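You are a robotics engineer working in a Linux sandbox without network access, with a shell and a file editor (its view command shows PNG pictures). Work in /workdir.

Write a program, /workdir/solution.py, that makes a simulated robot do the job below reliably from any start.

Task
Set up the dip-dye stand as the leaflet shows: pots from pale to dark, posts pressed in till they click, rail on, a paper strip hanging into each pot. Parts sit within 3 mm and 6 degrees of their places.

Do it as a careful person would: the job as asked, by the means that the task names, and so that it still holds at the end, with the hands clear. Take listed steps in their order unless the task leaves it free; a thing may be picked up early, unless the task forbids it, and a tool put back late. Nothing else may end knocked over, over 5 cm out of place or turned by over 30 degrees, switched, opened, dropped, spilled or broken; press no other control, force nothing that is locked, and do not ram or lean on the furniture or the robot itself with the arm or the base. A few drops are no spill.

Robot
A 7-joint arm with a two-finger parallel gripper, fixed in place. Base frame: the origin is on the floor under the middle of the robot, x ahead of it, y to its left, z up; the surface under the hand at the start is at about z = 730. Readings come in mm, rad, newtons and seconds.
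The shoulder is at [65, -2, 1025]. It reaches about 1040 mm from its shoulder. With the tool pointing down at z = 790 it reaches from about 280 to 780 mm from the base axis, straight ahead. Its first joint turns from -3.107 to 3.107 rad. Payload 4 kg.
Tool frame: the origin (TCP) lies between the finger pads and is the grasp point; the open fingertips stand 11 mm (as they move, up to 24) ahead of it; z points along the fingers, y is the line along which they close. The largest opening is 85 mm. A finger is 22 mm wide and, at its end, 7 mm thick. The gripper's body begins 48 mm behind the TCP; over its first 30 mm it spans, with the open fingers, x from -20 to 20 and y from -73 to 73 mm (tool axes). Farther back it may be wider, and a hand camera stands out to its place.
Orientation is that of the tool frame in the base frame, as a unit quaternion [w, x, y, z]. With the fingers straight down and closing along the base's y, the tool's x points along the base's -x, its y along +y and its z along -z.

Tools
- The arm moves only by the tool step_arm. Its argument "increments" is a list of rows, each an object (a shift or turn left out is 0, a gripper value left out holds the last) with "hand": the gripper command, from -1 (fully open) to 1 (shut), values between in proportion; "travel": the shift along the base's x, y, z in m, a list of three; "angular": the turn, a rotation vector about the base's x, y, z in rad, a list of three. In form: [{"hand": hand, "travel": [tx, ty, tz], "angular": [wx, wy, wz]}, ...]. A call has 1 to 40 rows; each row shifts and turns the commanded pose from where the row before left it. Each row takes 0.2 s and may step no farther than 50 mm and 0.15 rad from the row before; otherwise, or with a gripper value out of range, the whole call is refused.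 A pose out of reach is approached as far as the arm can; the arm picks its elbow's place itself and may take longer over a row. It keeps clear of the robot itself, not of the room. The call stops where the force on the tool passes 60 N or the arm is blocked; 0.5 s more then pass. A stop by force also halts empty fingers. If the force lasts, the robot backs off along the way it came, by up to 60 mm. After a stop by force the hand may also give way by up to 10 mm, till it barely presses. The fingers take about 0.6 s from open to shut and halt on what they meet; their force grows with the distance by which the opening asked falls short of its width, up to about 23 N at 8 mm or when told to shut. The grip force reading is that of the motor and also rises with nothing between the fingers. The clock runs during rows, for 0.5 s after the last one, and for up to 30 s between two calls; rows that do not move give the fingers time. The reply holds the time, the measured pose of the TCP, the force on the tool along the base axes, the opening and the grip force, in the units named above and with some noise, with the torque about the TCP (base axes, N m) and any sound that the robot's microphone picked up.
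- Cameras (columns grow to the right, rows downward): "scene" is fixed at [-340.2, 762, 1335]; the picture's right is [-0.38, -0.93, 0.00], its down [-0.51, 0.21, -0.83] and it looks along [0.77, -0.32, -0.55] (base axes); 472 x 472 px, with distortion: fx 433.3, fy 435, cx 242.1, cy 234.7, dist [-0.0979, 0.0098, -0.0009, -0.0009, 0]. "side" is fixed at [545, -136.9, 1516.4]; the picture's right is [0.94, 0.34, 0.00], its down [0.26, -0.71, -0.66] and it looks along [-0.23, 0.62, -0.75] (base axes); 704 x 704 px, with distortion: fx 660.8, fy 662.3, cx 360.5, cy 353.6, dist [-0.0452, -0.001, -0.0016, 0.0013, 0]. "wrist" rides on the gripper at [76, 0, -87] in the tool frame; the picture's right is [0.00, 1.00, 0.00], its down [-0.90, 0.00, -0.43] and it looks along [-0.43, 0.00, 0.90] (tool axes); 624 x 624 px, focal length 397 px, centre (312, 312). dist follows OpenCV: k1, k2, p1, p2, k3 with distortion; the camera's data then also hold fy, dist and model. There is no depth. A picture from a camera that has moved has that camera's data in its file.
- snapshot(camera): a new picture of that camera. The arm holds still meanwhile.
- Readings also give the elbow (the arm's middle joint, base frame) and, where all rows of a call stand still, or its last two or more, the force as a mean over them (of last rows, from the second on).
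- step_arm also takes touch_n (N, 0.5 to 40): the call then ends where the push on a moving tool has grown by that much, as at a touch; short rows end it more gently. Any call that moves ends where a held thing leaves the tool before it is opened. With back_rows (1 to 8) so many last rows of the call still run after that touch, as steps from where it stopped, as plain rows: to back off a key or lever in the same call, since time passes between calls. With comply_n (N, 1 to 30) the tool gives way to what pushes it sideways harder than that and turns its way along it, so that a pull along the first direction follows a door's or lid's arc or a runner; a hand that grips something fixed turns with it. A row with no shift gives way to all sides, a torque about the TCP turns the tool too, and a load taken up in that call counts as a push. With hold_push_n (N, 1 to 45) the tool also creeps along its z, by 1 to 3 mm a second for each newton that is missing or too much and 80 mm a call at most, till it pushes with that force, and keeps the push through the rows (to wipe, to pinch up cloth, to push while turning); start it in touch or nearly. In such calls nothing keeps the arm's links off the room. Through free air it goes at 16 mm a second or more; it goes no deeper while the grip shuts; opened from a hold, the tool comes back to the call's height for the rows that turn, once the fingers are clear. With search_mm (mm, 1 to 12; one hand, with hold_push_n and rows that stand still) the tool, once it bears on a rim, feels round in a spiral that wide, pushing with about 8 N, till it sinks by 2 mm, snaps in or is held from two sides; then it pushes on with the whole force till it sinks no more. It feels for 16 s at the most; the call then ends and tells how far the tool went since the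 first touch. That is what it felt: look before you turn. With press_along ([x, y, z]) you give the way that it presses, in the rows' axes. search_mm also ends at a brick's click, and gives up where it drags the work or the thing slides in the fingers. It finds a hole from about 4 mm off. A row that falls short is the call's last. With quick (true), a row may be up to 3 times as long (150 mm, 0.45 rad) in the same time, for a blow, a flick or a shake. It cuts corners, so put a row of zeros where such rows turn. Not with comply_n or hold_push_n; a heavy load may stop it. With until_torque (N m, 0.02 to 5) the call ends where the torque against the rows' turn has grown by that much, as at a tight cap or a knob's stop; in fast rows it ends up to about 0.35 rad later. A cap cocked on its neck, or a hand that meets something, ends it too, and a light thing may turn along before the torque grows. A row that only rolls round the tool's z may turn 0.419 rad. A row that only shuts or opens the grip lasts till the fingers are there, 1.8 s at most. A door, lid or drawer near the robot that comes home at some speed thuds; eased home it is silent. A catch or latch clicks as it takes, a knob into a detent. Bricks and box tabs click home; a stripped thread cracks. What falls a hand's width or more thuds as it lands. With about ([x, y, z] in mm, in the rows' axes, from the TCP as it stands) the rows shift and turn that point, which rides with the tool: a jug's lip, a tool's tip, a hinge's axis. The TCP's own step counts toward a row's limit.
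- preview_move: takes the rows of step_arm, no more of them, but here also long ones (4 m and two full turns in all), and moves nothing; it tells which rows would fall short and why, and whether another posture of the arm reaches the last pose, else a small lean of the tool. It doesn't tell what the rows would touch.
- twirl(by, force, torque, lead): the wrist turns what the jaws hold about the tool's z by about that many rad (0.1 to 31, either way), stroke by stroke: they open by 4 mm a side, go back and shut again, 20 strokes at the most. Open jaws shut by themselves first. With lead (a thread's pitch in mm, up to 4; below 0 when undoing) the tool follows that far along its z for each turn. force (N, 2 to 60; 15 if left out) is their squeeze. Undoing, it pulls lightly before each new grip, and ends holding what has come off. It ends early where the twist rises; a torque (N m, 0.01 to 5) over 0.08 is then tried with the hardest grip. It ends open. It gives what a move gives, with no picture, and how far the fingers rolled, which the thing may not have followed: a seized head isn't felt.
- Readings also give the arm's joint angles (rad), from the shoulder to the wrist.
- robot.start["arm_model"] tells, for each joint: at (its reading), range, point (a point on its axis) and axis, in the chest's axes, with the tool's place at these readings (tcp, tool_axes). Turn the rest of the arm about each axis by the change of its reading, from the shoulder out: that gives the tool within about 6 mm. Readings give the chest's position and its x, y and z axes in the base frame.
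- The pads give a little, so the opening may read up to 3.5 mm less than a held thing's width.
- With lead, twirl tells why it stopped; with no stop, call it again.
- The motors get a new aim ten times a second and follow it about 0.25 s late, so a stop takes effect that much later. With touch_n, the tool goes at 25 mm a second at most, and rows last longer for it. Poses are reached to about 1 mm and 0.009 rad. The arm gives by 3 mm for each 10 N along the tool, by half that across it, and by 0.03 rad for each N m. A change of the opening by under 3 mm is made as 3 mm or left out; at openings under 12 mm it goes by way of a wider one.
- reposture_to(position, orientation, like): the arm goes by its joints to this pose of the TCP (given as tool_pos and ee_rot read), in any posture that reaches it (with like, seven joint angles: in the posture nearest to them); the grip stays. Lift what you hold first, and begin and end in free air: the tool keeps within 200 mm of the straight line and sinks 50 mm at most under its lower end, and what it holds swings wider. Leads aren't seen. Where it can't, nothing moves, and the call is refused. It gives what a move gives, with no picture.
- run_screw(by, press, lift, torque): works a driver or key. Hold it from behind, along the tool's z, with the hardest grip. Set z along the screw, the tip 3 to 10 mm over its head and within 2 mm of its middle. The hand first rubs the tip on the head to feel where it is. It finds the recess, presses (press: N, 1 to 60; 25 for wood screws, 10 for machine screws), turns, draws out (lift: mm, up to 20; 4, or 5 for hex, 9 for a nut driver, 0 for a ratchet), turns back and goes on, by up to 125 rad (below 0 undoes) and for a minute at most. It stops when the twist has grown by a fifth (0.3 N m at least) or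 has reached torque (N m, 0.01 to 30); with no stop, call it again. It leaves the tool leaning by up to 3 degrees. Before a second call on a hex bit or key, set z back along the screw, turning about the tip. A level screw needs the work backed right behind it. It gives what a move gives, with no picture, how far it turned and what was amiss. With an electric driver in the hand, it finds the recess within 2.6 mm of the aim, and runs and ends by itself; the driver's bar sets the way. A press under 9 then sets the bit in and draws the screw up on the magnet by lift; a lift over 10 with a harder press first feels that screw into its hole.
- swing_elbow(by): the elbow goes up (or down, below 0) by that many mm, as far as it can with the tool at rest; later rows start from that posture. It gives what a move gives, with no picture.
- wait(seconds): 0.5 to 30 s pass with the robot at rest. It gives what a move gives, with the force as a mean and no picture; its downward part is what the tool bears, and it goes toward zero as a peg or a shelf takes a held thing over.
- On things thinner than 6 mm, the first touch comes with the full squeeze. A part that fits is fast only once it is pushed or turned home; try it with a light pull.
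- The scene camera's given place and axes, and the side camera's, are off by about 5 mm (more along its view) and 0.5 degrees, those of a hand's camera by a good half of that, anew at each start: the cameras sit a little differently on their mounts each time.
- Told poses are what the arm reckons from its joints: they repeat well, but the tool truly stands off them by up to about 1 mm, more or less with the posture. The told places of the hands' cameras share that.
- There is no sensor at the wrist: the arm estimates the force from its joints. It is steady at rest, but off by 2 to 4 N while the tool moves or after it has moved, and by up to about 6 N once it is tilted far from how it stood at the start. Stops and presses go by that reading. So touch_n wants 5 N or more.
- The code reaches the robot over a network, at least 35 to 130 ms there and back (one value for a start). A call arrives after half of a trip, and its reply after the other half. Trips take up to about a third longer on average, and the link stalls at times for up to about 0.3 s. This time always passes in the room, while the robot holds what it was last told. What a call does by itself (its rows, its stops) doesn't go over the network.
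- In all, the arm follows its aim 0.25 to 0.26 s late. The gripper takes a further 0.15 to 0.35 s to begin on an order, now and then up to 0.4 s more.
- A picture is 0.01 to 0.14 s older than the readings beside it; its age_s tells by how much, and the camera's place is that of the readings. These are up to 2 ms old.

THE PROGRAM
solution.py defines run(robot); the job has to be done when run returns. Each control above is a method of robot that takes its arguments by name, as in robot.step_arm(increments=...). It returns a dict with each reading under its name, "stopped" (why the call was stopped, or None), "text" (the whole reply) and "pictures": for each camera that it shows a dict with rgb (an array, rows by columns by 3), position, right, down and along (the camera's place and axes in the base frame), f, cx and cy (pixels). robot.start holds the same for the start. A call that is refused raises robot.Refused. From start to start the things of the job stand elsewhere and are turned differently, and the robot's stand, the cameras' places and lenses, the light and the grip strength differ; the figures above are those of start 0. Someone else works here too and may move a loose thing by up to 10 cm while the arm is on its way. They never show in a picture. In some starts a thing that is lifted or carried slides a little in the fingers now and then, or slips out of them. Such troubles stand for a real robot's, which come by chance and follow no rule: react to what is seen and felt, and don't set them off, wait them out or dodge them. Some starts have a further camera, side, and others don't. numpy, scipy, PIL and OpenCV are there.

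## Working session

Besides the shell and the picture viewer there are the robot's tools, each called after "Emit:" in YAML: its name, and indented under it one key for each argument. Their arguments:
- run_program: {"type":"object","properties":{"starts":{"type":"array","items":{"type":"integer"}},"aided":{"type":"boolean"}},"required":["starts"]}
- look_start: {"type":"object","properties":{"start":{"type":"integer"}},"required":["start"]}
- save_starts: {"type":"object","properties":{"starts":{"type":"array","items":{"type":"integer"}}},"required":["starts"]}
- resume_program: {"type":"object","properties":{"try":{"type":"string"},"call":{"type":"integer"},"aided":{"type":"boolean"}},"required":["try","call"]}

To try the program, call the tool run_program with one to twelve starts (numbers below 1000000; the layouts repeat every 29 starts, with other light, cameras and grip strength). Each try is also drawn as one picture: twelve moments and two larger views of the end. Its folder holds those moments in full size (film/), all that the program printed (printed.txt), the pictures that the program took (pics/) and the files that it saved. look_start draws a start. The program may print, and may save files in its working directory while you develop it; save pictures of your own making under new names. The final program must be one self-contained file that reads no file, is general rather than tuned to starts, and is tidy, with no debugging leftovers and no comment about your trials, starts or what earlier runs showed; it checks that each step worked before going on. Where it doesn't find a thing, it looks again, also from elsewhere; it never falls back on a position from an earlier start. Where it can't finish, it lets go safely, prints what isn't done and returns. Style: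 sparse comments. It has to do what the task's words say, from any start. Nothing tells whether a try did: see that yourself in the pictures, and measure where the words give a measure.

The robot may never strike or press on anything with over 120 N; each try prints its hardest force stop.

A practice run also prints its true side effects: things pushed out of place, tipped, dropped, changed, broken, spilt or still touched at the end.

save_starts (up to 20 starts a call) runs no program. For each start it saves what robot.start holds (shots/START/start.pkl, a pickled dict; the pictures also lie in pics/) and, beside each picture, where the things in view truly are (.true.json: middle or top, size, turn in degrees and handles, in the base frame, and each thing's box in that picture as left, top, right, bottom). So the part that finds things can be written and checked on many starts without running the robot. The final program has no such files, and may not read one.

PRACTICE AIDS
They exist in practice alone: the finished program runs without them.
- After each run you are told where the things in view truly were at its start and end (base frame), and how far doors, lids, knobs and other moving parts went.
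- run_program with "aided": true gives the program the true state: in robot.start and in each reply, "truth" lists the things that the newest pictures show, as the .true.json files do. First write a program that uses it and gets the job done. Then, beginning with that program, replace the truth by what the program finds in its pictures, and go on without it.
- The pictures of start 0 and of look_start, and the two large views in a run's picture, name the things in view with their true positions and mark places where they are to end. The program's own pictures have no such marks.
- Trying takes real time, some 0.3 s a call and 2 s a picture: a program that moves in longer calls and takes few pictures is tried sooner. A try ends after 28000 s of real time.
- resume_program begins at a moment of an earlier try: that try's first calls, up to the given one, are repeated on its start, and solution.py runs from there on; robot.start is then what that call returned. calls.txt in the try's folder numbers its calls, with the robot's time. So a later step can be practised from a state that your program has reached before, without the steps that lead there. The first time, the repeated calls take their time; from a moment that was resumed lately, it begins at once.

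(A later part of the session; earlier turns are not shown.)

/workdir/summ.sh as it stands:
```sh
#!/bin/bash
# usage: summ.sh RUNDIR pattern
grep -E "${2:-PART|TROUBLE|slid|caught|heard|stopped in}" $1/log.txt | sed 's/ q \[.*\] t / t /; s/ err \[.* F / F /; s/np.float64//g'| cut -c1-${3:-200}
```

```bash
cd /workdir; for s in 3 4 5 6; do echo == $s; ./summ.sh runs/013_start$s "TROUBLE|slid|caught|heard|left|lost" 170; done; for s in 3 4 5 6; do echo == $s; grep -E "held" runs/013_start$s/log.txt | awk '{print}' | sed -E 's/.*sup ([0-9.]+) (\[[^]]*\]) (\[[^]]*\]) TRUE ([a-z]+).*tilt ([0-9]+)/\4 \1 \2 \3 \5/' | awk -F'[][]' '{split($2,a," "); split($4,b," "); if (a[1]^2+a[2]^2+a[3]^2>3 || b[2]^2>1) print}'; done
```

```text
== 3
   slid [187.7 564.7 869.6] yaw 128.40 tilt 0.69 seen 1.00 sup 0.76 [ 0.   -0.76 -0.23] [-0.19  0.66  0.01]
   slid [326.2 388.1 825.9] yaw 128.52 tilt 0.40 seen 1.00 sup 0.74 [0.03 0.53 0.53] [ 0.09 -0.26 -0.  ]
   caught 8.7 miss 0.16
  send 12 {'touch_n': 25} None to [156.1 602.8 815.4] F [0.9, -7.5, 20.4] w 18.1 t 180.5 heard: snap
   slid [346.1 341.8 967.2] yaw 38.43 tilt 0.17 seen 1.00 sup 0.81 [0.38 0.22 0.81] [ 0.14  0.09 -0.  ]
   caught 8.5 miss 0.31
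  send 12 {'touch_n': 25} None to [356.2 349.3 815.7] F [-2.2, -4.4, 23.1] w 18.1 t 214.3 heard: snap
   slid [255.9 479.1 884.5] yaw 128.19 tilt 1.55 seen 0.59 sup 0.64 [ 2.27 -0.71 -1.16] [ 0.01  1.63 -0.05]
== 4
   slid [416.2 319.5 825.5] yaw 129.49 tilt 0.62 seen 1.00 sup 0.74 [-0.11 -0.36 -0.58] [-0.1   0.05  0.  ]
   slid [229.6 522.2 966.2] yaw 39.81 tilt 0.40 seen 1.00 sup 0.76 [ 0.41 -0.12  0.74] [-0.2   0.24  0.01]
   caught 9.4 miss 0.34
  send 12 {'touch_n': 25} None to [241.4 530.3 815.9] F [-1.9, -5.2, 21.5] w 18.0 t 188.7 heard: snap
  send 12 {'touch_n': 25} None to [447.5 281.9 815.8] F [-3.4, -1.7, 22.6] w 18.0 t 220.1 heard: snap
== 5
   slid [356.8 477.3 866.7] yaw 143.18 tilt 2.01 seen 1.00 sup 0.83 [-3.06  0.13 -3.01] [ 0.01 -1.7   0.  ]
   slid [169.8 598.6 965.8] yaw 52.96 tilt 0.22 seen 1.00 sup 0.77 [0.46 0.4  0.8 ] [-0.24 -0.02 -0.  ]
  send 12 {'touch_n': 25} None to [179.1 607.1 816. ] F [0.3, -0.7, 0.5] w 17.9 t 184.8 heard: snap | stopped in row 12: TOUCH
   slid [429.2 403.3 968.7] yaw 53.21 tilt 0.57 seen 1.00 sup 0.77 [1.3  0.43 2.36] [-0.27  0.52  0.01]
   caught 10.1 miss 0.31
  send 12 {'touch_n': 25} None to [438.3 414.  816.5] F [-0.8, -2.8, 0.2] w 17.9 t 215.6 heard: snap | stopped in row 12: TOUCH
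   slid [311.5 513.7 883.7] yaw 142.95 tilt 1.47 seen 0.63 sup 0.72 [-0.94 -0.28 -0.88] [0.02 0.99 0.03]
   slid [352.4 475.3 983.3] yaw 52.88 tilt 1.44 seen 1.00 sup 1.00 [-4.    0.6  -6.25] [ 0.53 -1.34  0.01]
== 6
  send 12 {'touch_n': 25} None to [191.  479.9 816.1] F [-0.9, -2.6, 18.9] w 18.0 t 188.2 heard: snap
  send 12 {'touch_n': 25} None to [474.7 325.7 816.4] F [-2.8, -3.0, 21.8] w 18.0 t 218.7 heard: snap
   slid [335.1 403.9 883.2] yaw 151.13 tilt 0.79 seen 0.60 sup 0.65 [-0.41 -0.58 -2.16] [-0.01  1.13  0.12]
== 3
  send 3 {'hold_push_n': 10, 'search_mm': 2.5, 'press_along': [0, 0, -1]} None to [155.  603.6 842.6] err [ 1.1 -0.8 -9.2] [ 0.52 -0.06 -0.06] F [-0.2, -0.6, 1.0] w 18.1 q [ 1.3  0.8 -0.5  1.4  0.7  0.9 -1.3] t 177.6 the tool went since the first touch: [0.9, -0.9, -9.5] | stopped in row 3: it sank and bears again, or is held from two sides; the commanded pose is now the measured one
  send 3 {'hold_push_n': 10, 'search_mm': 2.5, 'press_along': [0, 0, -1]} None to [355.8 348.7 842.9] err [ 0.4  0.6 -9.2] [-0.3   0.12  0.13] F [-0.7, -0.7, 1.6] w 18.1 q [ 0.6  0.6 -0.5  2.   0.8  0.5 -0.9] t 211.3 the tool went since the first touch: [0.4, 0.5, -9.3] | stopped in row 3: it sank and bears again, or is held from two sides; the commanded pose is now the measured one
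paper 0.84 [0.65 0.17 2.5 ] [ 0.32 -0.1   0.02] 0
paper 0.87 [1.3  0.13 2.63] [ 0.17  0.04 -0.02] 0
paper 0.84 [ 0.98 -0.16  2.31] [-0.31 -0.01 -0.02] 1
== 4
  send 3 {'hold_push_n': 10, 'search_mm': 2.5, 'press_along': [0, 0, -1]} None to [239.6 530.1 843.7] err [ 1.8  0.2 -9.8] [ 2.56 -2.27 -0.26] F [-0.6, -0.3, 3.9] w 18.0 q [ 1.2  0.7 -0.3  1.7  0.7  0.6 -1.2] t 185.7 the tool went since the first touch: [1.7, -0.2, -10.1] | stopped in row 3: it sank and bears again, or is held from two sides; the commanded pose is now the measured one
rail 0.81 [ 1.4  -0.82  1.21] [ 0.61  0.09 -0.  ] 1
paper 0.87 [ 1.35 -0.24  2.51] [-0.41 -0.01 -0.02] 1
paper 0.87 [1.16 0.24 2.1 ] [ 0.33 -0.13  0.03] 0
== 5
cream 0.81 [-0.15  0.09 -4.26] [-0.32  0.49 -0.  ] 1
red 0.35 [ 0.06 -0.37  2.61] [-0.02  0.22  0.  ] 3
  send 3 {'hold_push_n': 10, 'search_mm': 2.5, 'press_along': [0, 0, -1]} None to [438.6 413.6 843.3] err [-0.3  0.4 -8.8] [-0.37 -0.06  0.07] F [0.4, -0.5, 1.1] w 17.9 q [ 0.7  0.7 -0.2  1.7  0.2  0.5 -0.1] t 212.7 the tool went since the first touch: [-0.3, 0.3, -9.2] | stopped in row 3: it sank and bears again, or is held from two sides; the commanded pose is now the measured one
== 6
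paper 0.98 [-0.65 -0.25 -2.25] [-0.29 -0.56 -0.03] 1
paper 1.00 [ 0.2  -0.06  2.13] [-0.21 -0.19  0.03] 0
```

View /workdir/runs/013_start6/film.png

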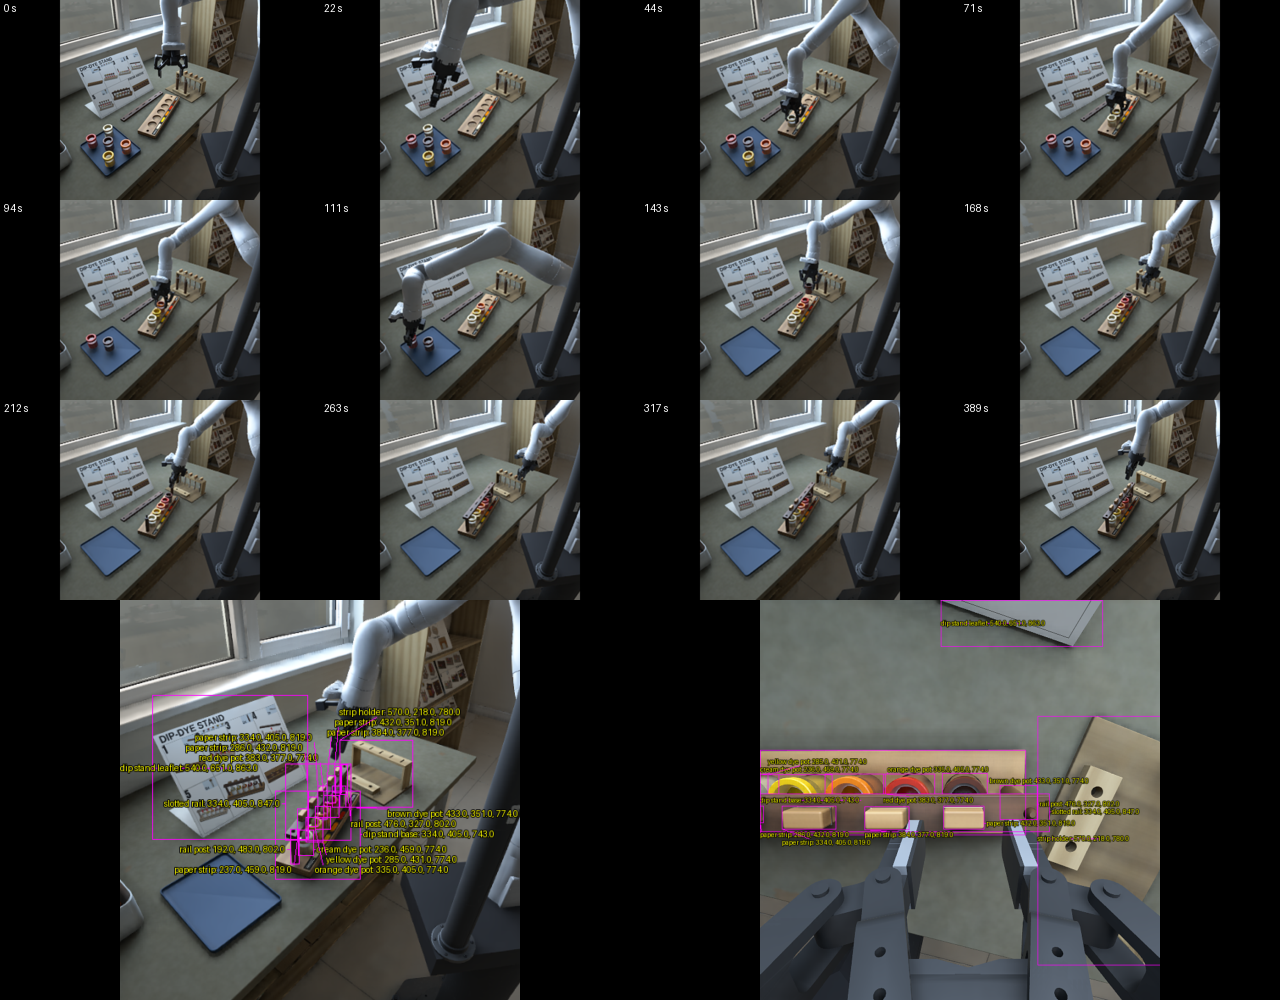

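```bash
cd /workdir && ls && cat build.sh && cat src/a_head.py src/b_arm.py
```

```text
build.sh
cal1.py
dev.py
lib0.py
pics
runs
shots
show.py
show2.py
solution.py
src
start0
summ.sh
vt.py
#!/bin/bash
cd /workdir/src
if [ "$1" = final ]; then cat [a-f]_*.py | grep -v '#DBG$' > ../solution.py; else cat a_head.py dbg.py [b-f]_*.py > ../solution.py; fi
cd /tmp && python -c "import ast;ast.parse(open('/workdir/solution.py').read())" && wc -l /workdir/solution.py
"""Sets up the dip-dye stand: pots, posts, rail and strips, in the leaflet's order."""
import copy

import cv2
import numpy as np
from scipy import fft
from scipy.optimize import linear_sum_assignment
from scipy.spatial.transform import Rotation

UP = np.array([0.0, 0.0, 1.0])
TABLE = 730.0
BASE_TOP = TABLE + 26
PITCH = 56.0
POST_X = 162.0
CAMERA_AT = np.array([76.0, 0.0, -87.0])
CAMERA_AXIS = np.array([-0.43, 0.0, 0.903])
SHOULDER = np.array([60.0, 0.0, 1025.0])
HAND_LENGTH, ARM_LENGTH = 310.0, 712.0


class Trouble(Exception):
    """A step did not work."""


def turn(vector):
    return Rotation.from_rotvec(vector).as_matrix()


def turn_of(matrix):
    return Rotation.from_matrix(matrix).as_rotvec()


def wrap(angle, period=2 * np.pi):
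    return (angle + period / 2) % period - period / 2


def azimuth(point):
    return np.arctan2(point[1] - SHOULDER[1], point[0] - SHOULDER[0])


def attitude(heading, lean):
    """Tool axes with the camera towards heading and the fingers leaning that way."""
    c, s = np.cos(lean), np.sin(lean)
    return turn(heading * UP) @ np.array([[c, 0, s], [0, -1, 0], [s, 0, -c]])


class Pose:
    def __init__(self, p, R=None):
        self.p = np.array(p, float)
        self.R = np.eye(3) if R is None else R

    @staticmethod
    def level(x, y, z, yaw=0.0):
        return Pose([x, y, z], turn(yaw * UP))

    def __call__(self, points):
        return np.asarray(points, float) @ self.R.T + self.p

    def __matmul__(self, other):
        return Pose(self(other.p), self.R @ other.R)

    def inverse(self):
        return Pose(-self.p @ self.R, self.R.T)

    def shifted(self, by):
        return Pose(self.p + by, self.R)

    def nudged(self, step):
        """Shifted by step[:3] and turned by step[3:], both in its own axes."""
        return Pose(self(step[:3]), self.R @ turn(step[3:6]))

    def lifted(self, by):
        return self.shifted(by * UP)

    def turned(self, by):
        return Pose(self.p, turn(by * UP) @ self.R)

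    def levelled(self):
        return Pose.level(*self.p, self.yaw)

    def apart(self, other):
        return np.linalg.norm((self.p - other.p)[:2])

    @property
    def yaw(self):
        return np.arctan2(self.R[1, 0], self.R[0, 0])

    @property
    def tilt(self):
        return np.arccos(np.clip(self.R[2, 2], -1, 1))



def hand_for(opening):
    return float(np.clip(1 - opening / 42.5, -1, 1))


def overreach(tool):
    """How much nearer to the robot this pose of the tool would have to lie."""
    wrist = tool.p - HAND_LENGTH * tool.R[:, 2] - SHOULDER
    return np.hypot(wrist[0], wrist[1]) - np.sqrt(ARM_LENGTH ** 2 - wrist[2] ** 2)


def within_reach(tool):
    way = turn(azimuth(tool.p - HAND_LENGTH * tool.R[:, 2]) * UP)[:, 0]
    return tool.shifted(-max(overreach(tool), 0) * way)


def between(start, goal, step):
    """Eased poses from start to goal, turning the way that keeps the wrist off its stop."""
    def split(pose):
        near = azimuth(pose.p) + 0.5
        heading = near + wrap(np.arctan2(pose.R[0, 1], -pose.R[1, 1]) - near)
        return heading, turn(-heading * UP) @ pose.R

    (h0, S0), (h1, S1) = split(start), split(goal)
    rest = turn_of(S1 @ S0.T)
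    angle = abs(h1 - h0) + np.linalg.norm(rest)
    count = int(np.ceil(1.3 * max(np.linalg.norm(goal.p - start.p) / step, angle / (step * 0.003)))) or 1
    t = np.arange(1, count + 1) / count
    t = t - 0.3 * np.sin(2 * np.pi * t) / (2 * np.pi)
    return [Pose(start.p + s * (goal.p - start.p), turn((h0 + s * (h1 - h0)) * UP) @ turn(s * rest) @ S0) for s in t]


class Arm:
    def __init__(self, robot):
        self.robot = robot
        self.heard = ''
        self.read(robot.start)
        self.aim = self.tool

    def read(self, reply):
        w, x, y, z = reply['ee_rot']
        self.tool = Pose(reply['tool_pos'], Rotation.from_quat([x, y, z, w]).as_matrix())
        self.width = reply['width']
        self.heard += ' '.join(line for line in reply['text'].splitlines() if line.startswith('heard'))
        return reply

    def send(self, poses, opening=None, **options):
        """Runs one call and tells whether it ran to its end."""
        rows, last = [], self.aim
        for pose in poses:
            rows.append({'travel': ((pose.p - last.p) / 1000).tolist(), 'angular': turn_of(pose.R @ last.R.T).tolist()})
            if opening is not None:
                rows[-1]['hand'] = hand_for(opening)
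            last = pose
        reply = self.read(self.robot.step_arm(increments=rows, **options))
        astray = np.linalg.norm(self.tool.p - last.p) > 2.5 or np.linalg.norm(turn_of(self.tool.R @ last.R.T)) > 0.012
        self.aim = self.tool if reply['stopped'] or (astray and 'touch_n' not in options) else last
        log('  send', len(rows), options, opening, 'to', last.p.round(1), 'err', (self.tool.p - last.p).round(1), np.degrees(turn_of(self.tool.R @ last.R.T)).round(2), 'F', reply['ft_force'], 'w', self.width, 'q', np.round(reply['joint angles'], 1), 't', reply['clock'], extra(reply))  #DBG
        return not reply['stopped']

    def move(self, *goals, step=48.0, opening=None, **options):
        poses, last = [], self.aim
        for goal in goals:
            poses += between(last, goal, step)
            last = goal
        return all(self.send(poses[i:i + 40], opening, **options) for i in range(0, len(poses), 40))

    def go(self, *goals, **options):
        for way in (goals, goals[-1:]):
            if not self.move(*way, **options):
                raise Trouble('the arm was stopped on its way')
            if np.linalg.norm(self.tool.p - goals[-1].p) < 3:
                return
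        if np.linalg.norm(self.tool.p - goals[-1].p) > 10:
            raise Trouble('the arm fell short')

    def travel(self, goal, level, **options):
        """Up to level, across, and down to goal."""
        ends = [end.lifted(level - end.p[2]) for end in (self.aim, goal) if end.p[2] < level - 2]
        self.go(*[within_reach(pose) for pose in ends + [goal]], **options)

    def sink(self, depth, force, gently=10.0):
        """Lowers the tool, the first stretch in short rows, and tells whether it touched something."""
        depths = [*np.arange(1.6, min(gently, depth), 1.6), *np.arange(gently + 2, depth, 4.0), depth]
        return not self.send([self.aim.lifted(-d) for d in depths], touch_n=force)

    def grope(self):
        """Feels round for the hole on whose rim the held part bears."""
        self.send([self.aim] * 3, hold_push_n=10, search_mm=2.5, press_along=[0, 0, -1])

    def steer(self, goal, point):
        """One step that brings a point of the tool to its height at goal, and most of the way over to it."""
        miss = (goal(point) - self.tool(point)) * [0.7, 0.7, 1]
        R = turn(0.6 * turn_of(goal.R @ self.tool.R.T)) @ self.aim.R
        self.send([Pose(self.aim(point) + miss - R @ point, R)])

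    def fingers(self, opening):
        reply = self.read(self.robot.step_arm(increments=[{'hand': hand_for(opening)}]))
        log('  fingers', opening, 'w', self.width, reply['finger_force'], 'F', reply['ft_force'], self.tool.p, extra(reply))  #DBG
```

```bash
cd /workdir && cat src/c_shapes.py src/d_vision.py
```

```text
# An edge is a row of: point, tangent, the way out of its face, and +1 or -1 if that face is the brighter or darker side.

def edge_rows(points, tangents, outs, shade):
    points = np.asarray(points, float)
    columns = [np.broadcast_to(c, points.shape) for c in (points, tangents, outs)]
    return np.column_stack(columns + [np.full(len(points), shade)])


def line(a, b, out, step, shade=0):
    a, b = np.array(a, float), np.array(b, float)
    length = np.linalg.norm(b - a)
    count = max(2, round(length / step))
    return edge_rows(a + np.outer((np.arange(count) + 0.5) / count, b - a), (b - a) / length, out, shade)


def circle(x, y, z, radius, count, shade=0, hole=False):
    a = np.arange(count) * 2 * np.pi / count
    radial = np.column_stack([np.cos(a), np.sin(a), 0 * a])
    return edge_rows([x, y, z] + radius * radial, np.cross(UP, radial), -radial if hole else radial, shade)


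def rectangle(x, y, z, length, width, step, shade=0, hole=False, corner=1.0, end_step=None):
    a, b, way = length / 2, width / 2, -1 if hole else 1
    sides = []
    for s in (-1, 1):
        sides.append(line([x - a + corner, y + s * b, z], [x + a - corner, y + s * b, z], [0, s * way, 0], step, shade))
        sides.append(line([x + s * a, y - b + corner, z], [x + s * a, y + b - corner, z], [s * way, 0, 0], end_step or step, shade))
    return np.vstack(sides)


def block(x, y, z):
    return np.array([[a, b, c] for a in x for b in y for c in z], float)


def cylinder(radius, low, high):
    return np.vstack([circle(0, 0, z, radius, 16)[:, :3] for z in (low, high)])


SEATS = PITCH * np.arange(-2, 3)
SWATCH_Y = -36.7
BASE_EDGES = np.vstack(
    [rectangle(0, 0, 0, 360, 96, 6, 1, end_step=3), rectangle(0, SWATCH_Y, 0, 350.4, 17.8, 8, -1, end_step=3)]
    + [circle(x, 0, 0, 22.9, 28, 1, hole=True) for x in SEATS]
    + [circle(x, 0, 0, 6.4, 16, 1, hole=True) for x in (-POST_X, POST_X)]
    + [circle(x + s * 13.7, SWATCH_Y, 0, 6.3, 12, 1)[[0, 1, 11] if s > 0 else [5, 6, 7]] for x in SEATS[:4] for s in (-1, 1)])
RAIL_EDGES = np.vstack(
    [rectangle(0, 0, 0, 352, 28, 5, end_step=3)]
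    + [rectangle(x, 0, 0, 23, 5, 3, hole=True, end_step=1) for x in SEATS]
    + [circle(x, 0, 0, 4.8, 12, hole=True) for x in (-POST_X, POST_X)])
POT_EDGES = np.vstack([circle(0, 0, -1.3, 22.9, 48), circle(0, 0, 0, 16.9, 48, hole=True)])
HOLDER_EDGES = np.vstack([rectangle(0, 0, 6, 160, 230, 7), rectangle(-48, 0, 24, 40, 120, 4), rectangle(45, 0, 100, 44, 220, 4)])
CLIP_EDGES = rectangle(0, 0, -0.5, 12.3, 27.2, 1, corner=2.0, end_step=1.5)

# The origins: base, rail, pot and clip at the middle of their tops, a post at its shoulder, the holder at its foot.
POT_HEIGHT, SEAT_DEPTH = 56.0, 10.0
POST_BODY, PEG, PIN = 86.0, 12.0, 18.0
RAIL_HEIGHT, CLIP_HEIGHT, STRIP_LENGTH = 12.0, 20.0, 108.0
POT_SOLID = cylinder(24, -POT_HEIGHT, 0)
POST_SOLID = np.vstack([cylinder(10, -POST_BODY, 0), cylinder(5, 0, PIN)])
RAIL_SOLID = block((-177, 177), (-15, 15), (-RAIL_HEIGHT, 0))
CLIP_SOLID = block((-8, 8), (-15.5, 15.5), (-CLIP_HEIGHT, 0))
BLADE_SOLID = block((-2, 2), (-11, 11), (-STRIP_LENGTH, -CLIP_HEIGHT))


def flanks(eye, radius, low, high, step):
    """The two lines that bound an upright cylinder as seen from eye."""
    far = np.hypot(eye[0], eye[1])
    if far < radius + 5:
        return np.zeros((0, 10))
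    front = np.array([eye[0], eye[1], 0]) / far
    outs = [front * radius / far + s * np.cross(UP, front) * np.sqrt(1 - (radius / far) ** 2) for s in (-1, 1)]
    return np.vstack([line(radius * out + low * UP, radius * out + high * UP, out, step) for out in outs])


def near_arc(eye, radius, z, count):
    rim = circle(0, 0, z, radius, count)
    return rim[rim[:, 6:9] @ eye > radius + 5]


def post_edges(eye):
    shoulder = circle(0, 0, 0, 9, 28)
    shoulder = shoulder[shoulder[:, 6:9] @ eye > -0.6 * np.hypot(eye[0], eye[1])]
    return np.vstack([shoulder, circle(0, 0, PIN, 2.2, 12), near_arc(eye, 9, 0.7 - POST_BODY, 56),
                      flanks(eye, 9, -POST_BODY, -30, 4), flanks(eye, 4, 2, PIN - 5, 3)])


def held_pot_edges(eye):
    """A pot's rim, with what shows of the dye's edge inside it."""
    dye = circle(0, 0, -15.6, 13.8, 48, hole=True)
    at_rim = dye[:, :2] + (eye[:2] - dye[:, :2]) * 15.6 / (eye[2] + 15.6)
    return np.vstack([POT_EDGES, dye[np.linalg.norm(at_rim, axis=1) < 14.5]])


def clip_edges(eye):
    """A clip's top, with the foot of the side that faces the eye."""
    side = np.sign(eye[0])
    foot = line([side * 6.3, -11, -CLIP_HEIGHT], [side * 6.3, 11, -CLIP_HEIGHT], [side, 0, 0], 3)
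    return np.vstack([CLIP_EDGES, foot]) if abs(eye[0]) > 25 else CLIP_EDGES


def held_strip_edges(eye):
    """The clip's rear edge and what shows of the paper under it."""
    shown = max(-CLIP_HEIGHT - 6.5 * (eye[2] + CLIP_HEIGHT) / max(eye[0] - 6.5, 1) - 5, -90)
    return np.vstack([line([-6, -11, -0.7], [-6, 11, -0.7], [-1, 0, 0], 2),
                      line([6, -7, -CLIP_HEIGHT], [6, 7, -CLIP_HEIGHT], [0, 0, -1], 2, -1),
                      line([0.5, -4, -STRIP_LENGTH], [0.5, 4, -STRIP_LENGTH], [0, 0, -1], 0.7, 1)]
                     + [line([0.5, s * 10, -96], [0.5, s * 10, shown], [0, s, 0], 4, 1) for s in (-1, 1)])


def fingertip(opening):
    """How far the fingertips stand ahead of the TCP."""
    return np.sqrt(57 ** 2 - (opening / 2 - 5) ** 2) - 32.5


def finger_solids(opening):
    tip, half = fingertip(opening), opening / 2
    solids = []
    for s in (-1, 1):
        solids.append(block((-12, 12), (s * half, s * (half + 9)), (tip - 38, tip + 1)))
        solids.append(block((-14, 14), (s * (half + 1), s * (half + 18)), (tip - 45, tip - 15)))
        solids.append(np.vstack([block((-19, 19), (s * (half + 2), s * (half + 45)), (tip - 44,)), block((-19, 19), (s * 8, s * 73), (-60,))]))
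    return solids + [block((-30, 19), (-45, 45), (-60, -54))]


class Picture:
    def __init__(self, data, mount=(0,) * 6, hidden=()):
        axes = np.column_stack([data['right'], data['down'], data['along']])
        self.told = Pose(data['position'], Rotation.from_matrix(axes).as_matrix())
        self.camera = self.told.nudged(np.array(mount, float))
        self.focal = np.array([data['f'], data.get('fy', data['f'])])
        self.centre = np.array([data['cx'], data['cy']]) - 0.5
        self.lens = data.get('dist', np.zeros(5))
        self.rgb = cv2.GaussianBlur(np.asarray(data['rgb'], np.float32), (0, 0), 0.7)
        self.clear = np.zeros(self.rgb.shape[:2], np.uint8)
        self.clear[4:-4, 4:-4] = 1
        self.clear = self.without(hidden).clear

    def without(self, solids):
        """A copy in which what lies behind these convex solids is masked."""
        other = copy.copy(self)
        other.clear = self.clear.copy()
        for solid in solids:
            cv2.fillConvexPoly(other.clear, cv2.convexHull(self.project(solid).round().astype(np.int32)), 0)
        return other

    def project(self, points):
        local = self.camera.inverse()(points)
        flat = np.clip(local[..., :2] / np.maximum(local[..., 2:], 1.0), -4, 4)
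        if np.any(self.lens):
            k1, k2, p1, p2, k3 = self.lens
            x, y = flat[..., 0], flat[..., 1]
            r2 = np.minimum(x * x + y * y, 1.0)
            gain = 1 + r2 * (k1 + r2 * (k2 + r2 * k3))
            flat = np.stack([x * gain + 2 * p1 * x * y + p2 * (r2 + 2 * x * x),
                             y * gain + p1 * (r2 + 2 * y * y) + 2 * p2 * x * y], -1)
        return flat * self.focal + self.centre

    def sample(self, pixels):
        """Colours at a 2D array of pixels, and which of them are in plain view."""
        pixels = pixels.astype(np.float32)
        return (cv2.remap(self.rgb, pixels, None, cv2.INTER_LINEAR, borderMode=cv2.BORDER_REPLICATE),
                cv2.remap(self.clear, pixels, None, cv2.INTER_NEAREST) > 0)

    def colour(self, points):
        rgb, seen = self.sample(self.project(points)[None])
        return np.median(rgb[seen], axis=0) if seen.mean() > 0.3 else None

    def shows(self, points):
        return self.sample(self.project(points)[None])[1].mean()

    def edge_field(self, xs, ys, z):
        """The edges on a level plane, as complex numbers of twice their direction."""
        fine = [np.repeat(v, 2) + np.tile([-0.25, 0.25], len(v)) * (v[1] - v[0]) for v in (xs, ys)]
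        grid = np.stack(np.broadcast_arrays(fine[0][None], fine[1][:, None], z), -1)
        rgb, seen = self.sample(self.project(grid))
        tone = np.log(rgb + 25)
        gx, gy = cv2.Sobel(tone, -1, 1, 0), cv2.Sobel(tone, -1, 0, 1)
        tensor = np.dstack([(gx * gx - gy * gy).sum(2), 2 * (gx * gy).sum(2), (gx * gx + gy * gy).sum(2)])
        tensor *= cv2.erode(seen.astype(np.uint8), np.ones((3, 3)))[..., None]
        tensor = cv2.resize(cv2.GaussianBlur(tensor, (0, 0), 1.0), (len(xs), len(ys)), interpolation=cv2.INTER_AREA)
        return (tensor[..., 0] + 1j * tensor[..., 1]) / (tensor[..., 2] + 0.12)

    def search(self, edges, centre, radius, yaws=(0.0,), cell=2.0, count=1):
        """The level poses within radius of centre at which the picture best shows these edges."""
        size = int(np.linalg.norm(edges[:, :2], axis=1).max() / cell) + 2
        n = fft.next_fast_len(2 * (int(radius / cell) + size) + 1)
        offsets = (np.arange(n) - n // 2) * cell
        xs, ys = centre[0] + offsets, centre[1] + offsets
        layers = np.round(edges[:, 2] / 4) * 4
        fields = {z: fft.fft2(self.edge_field(xs, ys, centre[2] + edges[layers == z, 2].mean())) for z in set(layers)}
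        best, best_yaw = np.zeros((n, n)), np.zeros((n, n))
        for yaw in yaws:
            spin, total = turn(yaw * UP), 0
            for z, field in fields.items():
                part = edges[layers == z]
                cells = np.round(part[:, :3] @ spin.T / cell).astype(int) % n
                outs = part[:, 6:9] @ spin.T
                stamp = np.zeros((n, n), np.complex64)
                np.add.at(stamp, (cells[:, 1], cells[:, 0]), (outs[:, 0] + 1j * outs[:, 1]) ** 2)
                total = total + field * fft.fft2(stamp).conj()
            score = fft.ifft2(total).real / len(edges)
            best_yaw[score > best] = yaw
            best = np.maximum(best, score)
        best[np.hypot(offsets[None], offsets[:, None]) > radius] = 0
        found = []
        for _ in range(count):
            i, j = np.unravel_index(best.argmax(), best.shape)
            if best[i, j] < 0.1:
                break
            found.append((best[i, j], Pose.level(xs[j], ys[i], centre[2], best_yaw[i, j])))
            best[np.hypot(xs[None] - xs[j], ys[:, None] - ys[i]) < 20] = 0
        return found

    def measure(self, edges, pose, reach):
        """For each edge in view: its point, its misfit in pixels (nan if unseen) and that misfit's slope in space."""
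        points = pose(edges[:, :3])
        pixels = self.project(points)
        normal = (self.project(points + 0.1 * edges[:, 3:6] @ pose.R.T) - pixels)[:, ::-1] * [1, -1]
        normal /= np.linalg.norm(normal, axis=1, keepdims=True) + 1e-12
        outward = self.project(points + 0.1 * edges[:, 6:9] @ pose.R.T) - pixels
        normal *= np.where((normal * outward).sum(1) < 0, -1, 1)[:, None]
        ticks = np.arange(-reach - 1.5, reach + 1.6, 0.5)
        rgb, seen = self.sample(pixels[:, None] + ticks[:, None] * normal[:, None])
        middle = len(ticks) // 2
        keep = seen[:, middle - 3:middle + 4].all(1)
        change = (rgb[:, 3:] - rgb[:, :-3]) / (np.sqrt(rgb[:, 3:] + rgb[:, :-3] + 20) / 16)
        strength = np.linalg.norm(change, axis=2) * (edges[:, 9:] * change.sum(2) <= 0) * seen[:, 3:] * seen[:, :-3]
        left, peak, right = strength[:, :-2], strength[:, 1:-1], strength[:, 2:]
        at = ticks[1:-4] + 0.75
        worth = np.where((peak > left) & (peak >= right) & (peak > 7), np.sqrt(peak), 0) * np.exp(-0.5 * (at / reach) ** 2)
        pick = np.arange(len(edges)), worth.argmax(1)
        bend = np.minimum(left[pick] - 2 * peak[pick] + right[pick], -1e-6)
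        misfit = np.where(worth[pick] > 0, at[pick[1]] + 0.25 * (left[pick] - right[pick]) / bend, np.nan)
        local = self.camera.inverse()(points)
        slope = np.column_stack([normal, -(normal * local[:, :2]).sum(1) / local[:, 2]]) * self.focal[0] / local[:, 2:]
        return points[keep], misfit[keep], slope[keep] @ self.camera.R.T

    def fit(self, shape, pose, spread, reaches=(6, 4, 2.5, 2)):
        """Refines pose against the edges; spread is how far each of its own six axes may be off."""
        step, stiffness = np.zeros(6), np.diag(1 / np.square(spread))
        for reach in reaches:
            now = pose.nudged(step)
            edges = shape(now.inverse()(self.camera.p)) if callable(shape) else shape
            points, misfit, slope = self.measure(edges, now, reach)
            ok = np.isfinite(misfit)
            rows = levers(points[ok], slope[ok], now)
            change = robust_solve(rows, misfit[ok], reach, stiffness, step)
            step = step + change
        result = pose.nudged(step)
        close = np.abs(misfit[ok] - rows @ change) < 0.9
        result.seen = len(misfit) / len(edges)
        result.support = close.sum() / max(len(misfit), 12)
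        return result


def levers(points, slope, pose):
    local, slope = pose.inverse()(points), slope @ pose.R
    return np.hstack([slope, np.cross(local, slope)])


def robust_solve(rows, misfit, reach, stiffness, strain):
    change = np.zeros(len(strain))
    for scale in np.array([0.8, 0.5, 0.35, 0.25, 0.25, 0.25]) * reach:
        weighted = rows.T / (1 + ((misfit - rows @ change) / scale) ** 2) ** 2 / (1 + scale ** 2)
        change = np.linalg.solve(weighted @ rows + stiffness, weighted @ misfit - stiffness @ strain)
    return change


def spread(shift, height, tilt, yaw):
    return np.array([shift, shift, height, *np.radians([tilt, tilt, yaw])])


def calibrate(pictures, base):
    """The hand camera's error of mounting, the base's pose and the worst view's support, from views of the base."""
    sigma = np.r_[4, 4, 8, [0.01] * 3, spread(20, 0.3, 0.02, 5), [0.25] * 3 * len(pictures)]
    stiffness, state = np.diag(10 / sigma ** 2), np.zeros(len(sigma))
    for reach in (12, 8, 5, 3, 2, 2):
        rows, misfits, support = [], [], []
        for i, picture in enumerate(pictures):
            own = slice(12 + 3 * i, 15 + 3 * i)
            picture.camera = picture.told.nudged(state[:6])
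            pose = base.nudged(state[6:12]).shifted(state[own])
            points, misfit, slope = picture.measure(BASE_EDGES, pose, reach)
            support.append((np.abs(misfit) < 1).sum() / max(len(misfit), 50))
            ok = np.isfinite(misfit)
            part = np.zeros((ok.sum(), len(state)))
            part[:, :6] = -levers(points[ok], slope[ok], picture.camera)
            part[:, 6:12] = levers(points[ok], slope[ok], pose)
            part[:, own] = slope[ok]
            rows.append(part)
            misfits.append(misfit[ok])
        state += robust_solve(np.vstack(rows), np.concatenate(misfits), reach, stiffness, state)
    return state[:6], base.nudged(state[6:12]), min(support)
```

```bash
cd /workdir && cat src/e_parts.py src/dbg.py
```

```text
def facing(pose):
    """The same pose or its half turn, whichever the wrist reaches better."""
    return pose.turned(np.pi * round(wrap(azimuth(pose.p) + 0.5 - pose.yaw) / np.pi))


class Part:
    """A part's x axis is the heading of the hand that holds it.

    pad is the point of the tool that goes to its point grip; feet are the points that enter its place,
    by entry; it is carried with them at level, and looked at gap over its place and back from it.
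    """
    pad, grip = np.array([0, 0, 5.0]), np.array([0, 0, -12.0])
    lean, pace, gap, back = 15, 40, 14.0, 0.0
    home = (310, 0)
    keyed = False

    def __init__(self, name, x, z, yaw):
        self.name, self.place = name, Pose.level(x, 0, z, yaw)

    def tool_for(self, pose):
        """The grasp with the least lean that the arm can also lift from."""
        for lean in np.radians(np.arange(self.lean, 41, 2)):
            R = attitude(pose.yaw, lean)
            tool = Pose(pose(self.grip) - R @ self.pad, R)
            if overreach(tool.lifted(max(self.hover, self.draw))) < -12 or not self.lean:
                break
        return tool

    def turned_for_grasp(self, pose, others):
        return facing(pose.levelled())

    def choose(self, found, pending):
        return min(found, key=lambda pose: np.linalg.norm(pose.p - SHOULDER), default=None)

    def spot(self, picture, centre):
        """Such parts in their holder."""
        for _, guess in picture.search(HOLDER_EDGES, [*centre[:2], TABLE], 220, np.radians(np.arange(0, 360, 3)), 3.0, 3):
            holder = picture.fit(HOLDER_EDGES, guess, spread(4, 0.5, 0.05, 2))
            log('   holder', round(_, 2), fmt(holder))  #DBG
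            if holder.support > 0.55:
                fits = [picture.fit(self.edges, holder @ Pose.level(*at, np.pi / 2), spread(1.5, 0.5, 0.3, 2), (4, 2.5, 2))
                        for at in self.stored]
                log('   in holder', [round(f.support, 2) for f in fits])  #DBG
                return [pose for pose in fits if pose.support > self.proof]
        return []


class Pot(Part):
    width, opening, hover, draw, pace = 45.0, 63.0, 60.0, 20.0, 30
    feet, entry, slack, level = np.array([[0, 0, -POT_HEIGHT]]), SEAT_DEPTH, 0.7, TABLE + 84
    edges, held_edges, solids, proof = POT_EDGES, staticmethod(held_pot_edges), [POT_SOLID], 0.6
    home = (-320, 45)
    # Hue in degrees, chroma and brightness, from pale to dark.
    TONES = [(55, 20, 225), (52, 150, 215), (25, 145, 220), (-1, 112, 178), (0, 30, 100)]

    def __init__(self, name, index):
        super().__init__(name, SEATS[index], POT_HEIGHT - SEAT_DEPTH, 0)
        self.tone = self.TONES[index]

    def mismatch(self, rgb):
        (red, green, blue), (hue, chroma, brightness) = rgb, self.tone
        off_hue = wrap(np.arctan2(np.sqrt(3) * (green - blue), 2 * red - green - blue) - np.radians(hue))
        return ((off_hue * min(chroma, np.ptp(rgb)) / 14) ** 2 + ((np.sqrt(np.ptp(rgb)) - np.sqrt(chroma)) / 1.5) ** 2
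                + (np.log(max(rgb) / brightness) / 0.2) ** 2)

    def spot(self, picture, centre):
        found = []
        for score, guess in picture.search(POT_EDGES, [*centre[:2], TABLE + 60], 260, count=10):
            pose = picture.fit(POT_EDGES, guess, spread(3, 3, 0.1, 0.1))
            pose.colour = picture.colour(pose(circle(0, 0, 0, 20, 40)[:, :3]))
            if score > 0.3: log('   pot', round(score, 2), fmt(pose), pose.colour)  #DBG
            if score > 0.45 and pose.support > self.proof and pose.colour is not None:
                found.append(pose)
        return found

    def choose(self, found, pending):
        pots = [part for part in pending if isinstance(part, Pot)]
        costs = np.array([[pot.mismatch(pose.colour) for pose in found] for pot in pots]).reshape(len(pots), -1)
        log('   costs', costs.round(0).tolist())  #DBG
        return next((found[j] for i, j in zip(*linear_sum_assignment(costs)) if pots[i] is self and costs[i, j] < 40), None)

    def turned_for_grasp(self, pose, others):
        """Turned so that the fingers keep clear of the other pots."""
        def crowding(swing):
            fingers = Pose.level(*pose.p, azimuth(pose.p) + swing)([[0, -38, 0], [0, 38, 0]])
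            room = min([np.linalg.norm(fingers - other.p, axis=1).min() for other in others] + [50])
            return 3 * abs(swing) - room
        return Pose.level(*pose.p, azimuth(pose.p) + min(np.radians(np.arange(-60, 91, 10)), key=crowding))


class Post(Part):
    width, opening, hover, draw, back = 18.0, 34.0, 75.0, 25.0, 16.0
    feet, entry, slack, level = np.array([[0, 0, -POST_BODY - PEG]]), PEG, 0.45, TABLE + 138
    edges = held_edges = staticmethod(post_edges)
    solids, proof = [POST_SOLID], 0.5
    stored = [(-48, y, 109) for y in (-35, 35)]


class Rail(Part):
    width, opening, hover, draw, pace = 28.0, 45.0, 60.0, 15.0, 30
    pad, grip, lean = np.array([0, 0, 20.5]), np.array([0, 0, -6.0]), 0
    feet, entry, slack, level = np.array([[x, 0, -RAIL_HEIGHT] for x in (-POST_X, POST_X)]), PIN, 0.9, TABLE + 143
    edges = held_edges = RAIL_EDGES
    solids, proof = [RAIL_SOLID], 0.5
    home = (15, 110)
    keyed = True

    def spot(self, picture, centre):
        guesses = picture.search(RAIL_EDGES, [*centre[:2], TABLE + RAIL_HEIGHT], 200, np.radians(np.arange(0, 180, 1.5)), count=3)
        fits = [picture.fit(RAIL_EDGES, guess, spread(3, 0.5, 0.05, 1)) for _, guess in guesses]
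        log('   rails', [(round(g[0], 2), fmt(f)) for g, f in zip(guesses, fits)])  #DBG
        return [pose for pose in fits if pose.support > 0.75 and pose.seen > 0.7][:1]


class Strip(Part):
    width, opening, hover, draw = 27.0, 40.0, 55.0, 96.0
    pad, grip = np.array([-3, 0, 19.0]), np.array([0, 0, -10.0])
    feet, entry, slack, level = np.array([[0, 0, -STRIP_LENGTH]]), STRIP_LENGTH - CLIP_HEIGHT, 0.6, TABLE + 152
    edges, held_edges = staticmethod(clip_edges), staticmethod(held_strip_edges)
    solids, proof, gap = [CLIP_SOLID, BLADE_SOLID], 0.45, 28.0
    stored = [(45, 42 * k, 120) for k in range(-2, 3)]
    keyed = True


RAIL = Rail('the rail', 0, POST_BODY + RAIL_HEIGHT, 0)
PARTS = ([Pot(f'the {name} pot', i) for i, name in enumerate(('cream', 'yellow', 'orange', 'red', 'brown'))]
         + [Post(f'the post at the {end} end', x, POST_BODY, np.pi / 2) for end, x in (('pale', -POST_X), ('dark', POST_X))]
         + [RAIL]
         + [Strip(f'strip {i + 1}', x, POST_BODY + RAIL_HEIGHT + CLIP_HEIGHT, np.pi / 2) for i, x in enumerate(SEATS)])

import pickle, time, inspect
LOG = open('log.txt', 'w')
np.set_printoptions(suppress=True, linewidth=200, precision=2)
def log(*a): print(*a, file=LOG, flush=True)
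KNOWN = ('clock', 'tool_pos', 'ee_rot', 'ft_force', 'wrist_torque', 'width', 'finger_force', 'joint angles', 'elbow', 'chest', 'joints allow')
def extra(reply):
    return ' | '.join(l for l in reply['text'].split('\n') if not l.startswith(KNOWN + ('mean force',))).replace('the force on the tool changed by as much as was asked', 'TOUCH').replace("; the commanded pose now lies on the row's line, as far along as the tool got", '')
COUNT = [0]
TRUTH = [[]]
SEEN = {}
def keep(name, reply, **more):
    COUNT[0] += 1
    r = {k: v for k, v in reply.items() if k != 'pictures'}
    r['pictures'] = {k: {a: (cv2.imencode('.png', b, [cv2.IMWRITE_PNG_COMPRESSION, 1])[1] if a == 'rgb' else b) for a, b in v.items()} for k, v in reply['pictures'].items()}
    r.update(more)
    pickle.dump(r, open('s%03d_%s.pkl' % (COUNT[0], name), 'wb'))
    TRUTH[0] = [t for t in reply.get('truth', []) if 'yaw' in t]
    log('  PIC', COUNT[0], name)
    for t in TRUTH[0]:
        old = SEEN.setdefault(t['name'], [])
        if not any(np.linalg.norm(np.subtract(t['centre'], c)) < 4 for c in old):
            if len(old) >= {'paper strip': 5, 'rail post': 2}.get(t['name'], 1): log('   NEWPLACE', t['name'], t['centre'], t['yaw'], t['tilt'], 'was', old[-1])
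            old.append(t['centre'])
def fmt(P): return '%s yaw %.2f tilt %.2f seen %.2f sup %.2f' % (P.p.round(1), np.degrees(P.yaw), np.degrees(P.tilt), getattr(P, 'seen', 0), getattr(P, 'support', 0))
def true_of(P, what):
    if not isinstance(what, str): what = {'Pot': 'pot', 'Post': 'post', 'Rail': 'slotted', 'Strip': 'paper'}[type(what).__name__]
    ts = [t for t in TRUTH[0] if what in t['name']]
    if not ts: return ''
    t = min(ts, key=lambda t: np.hypot(*(P.p[:2] - t['centre'][:2])))
    return 'TRUE %s %s yaw %s tilt %s' % (t['name'].split()[0], t['centre'], t['yaw'], t['tilt'])
SKIP, SKIP_BASE = 0, (246, 508, 756, -0.86)
```

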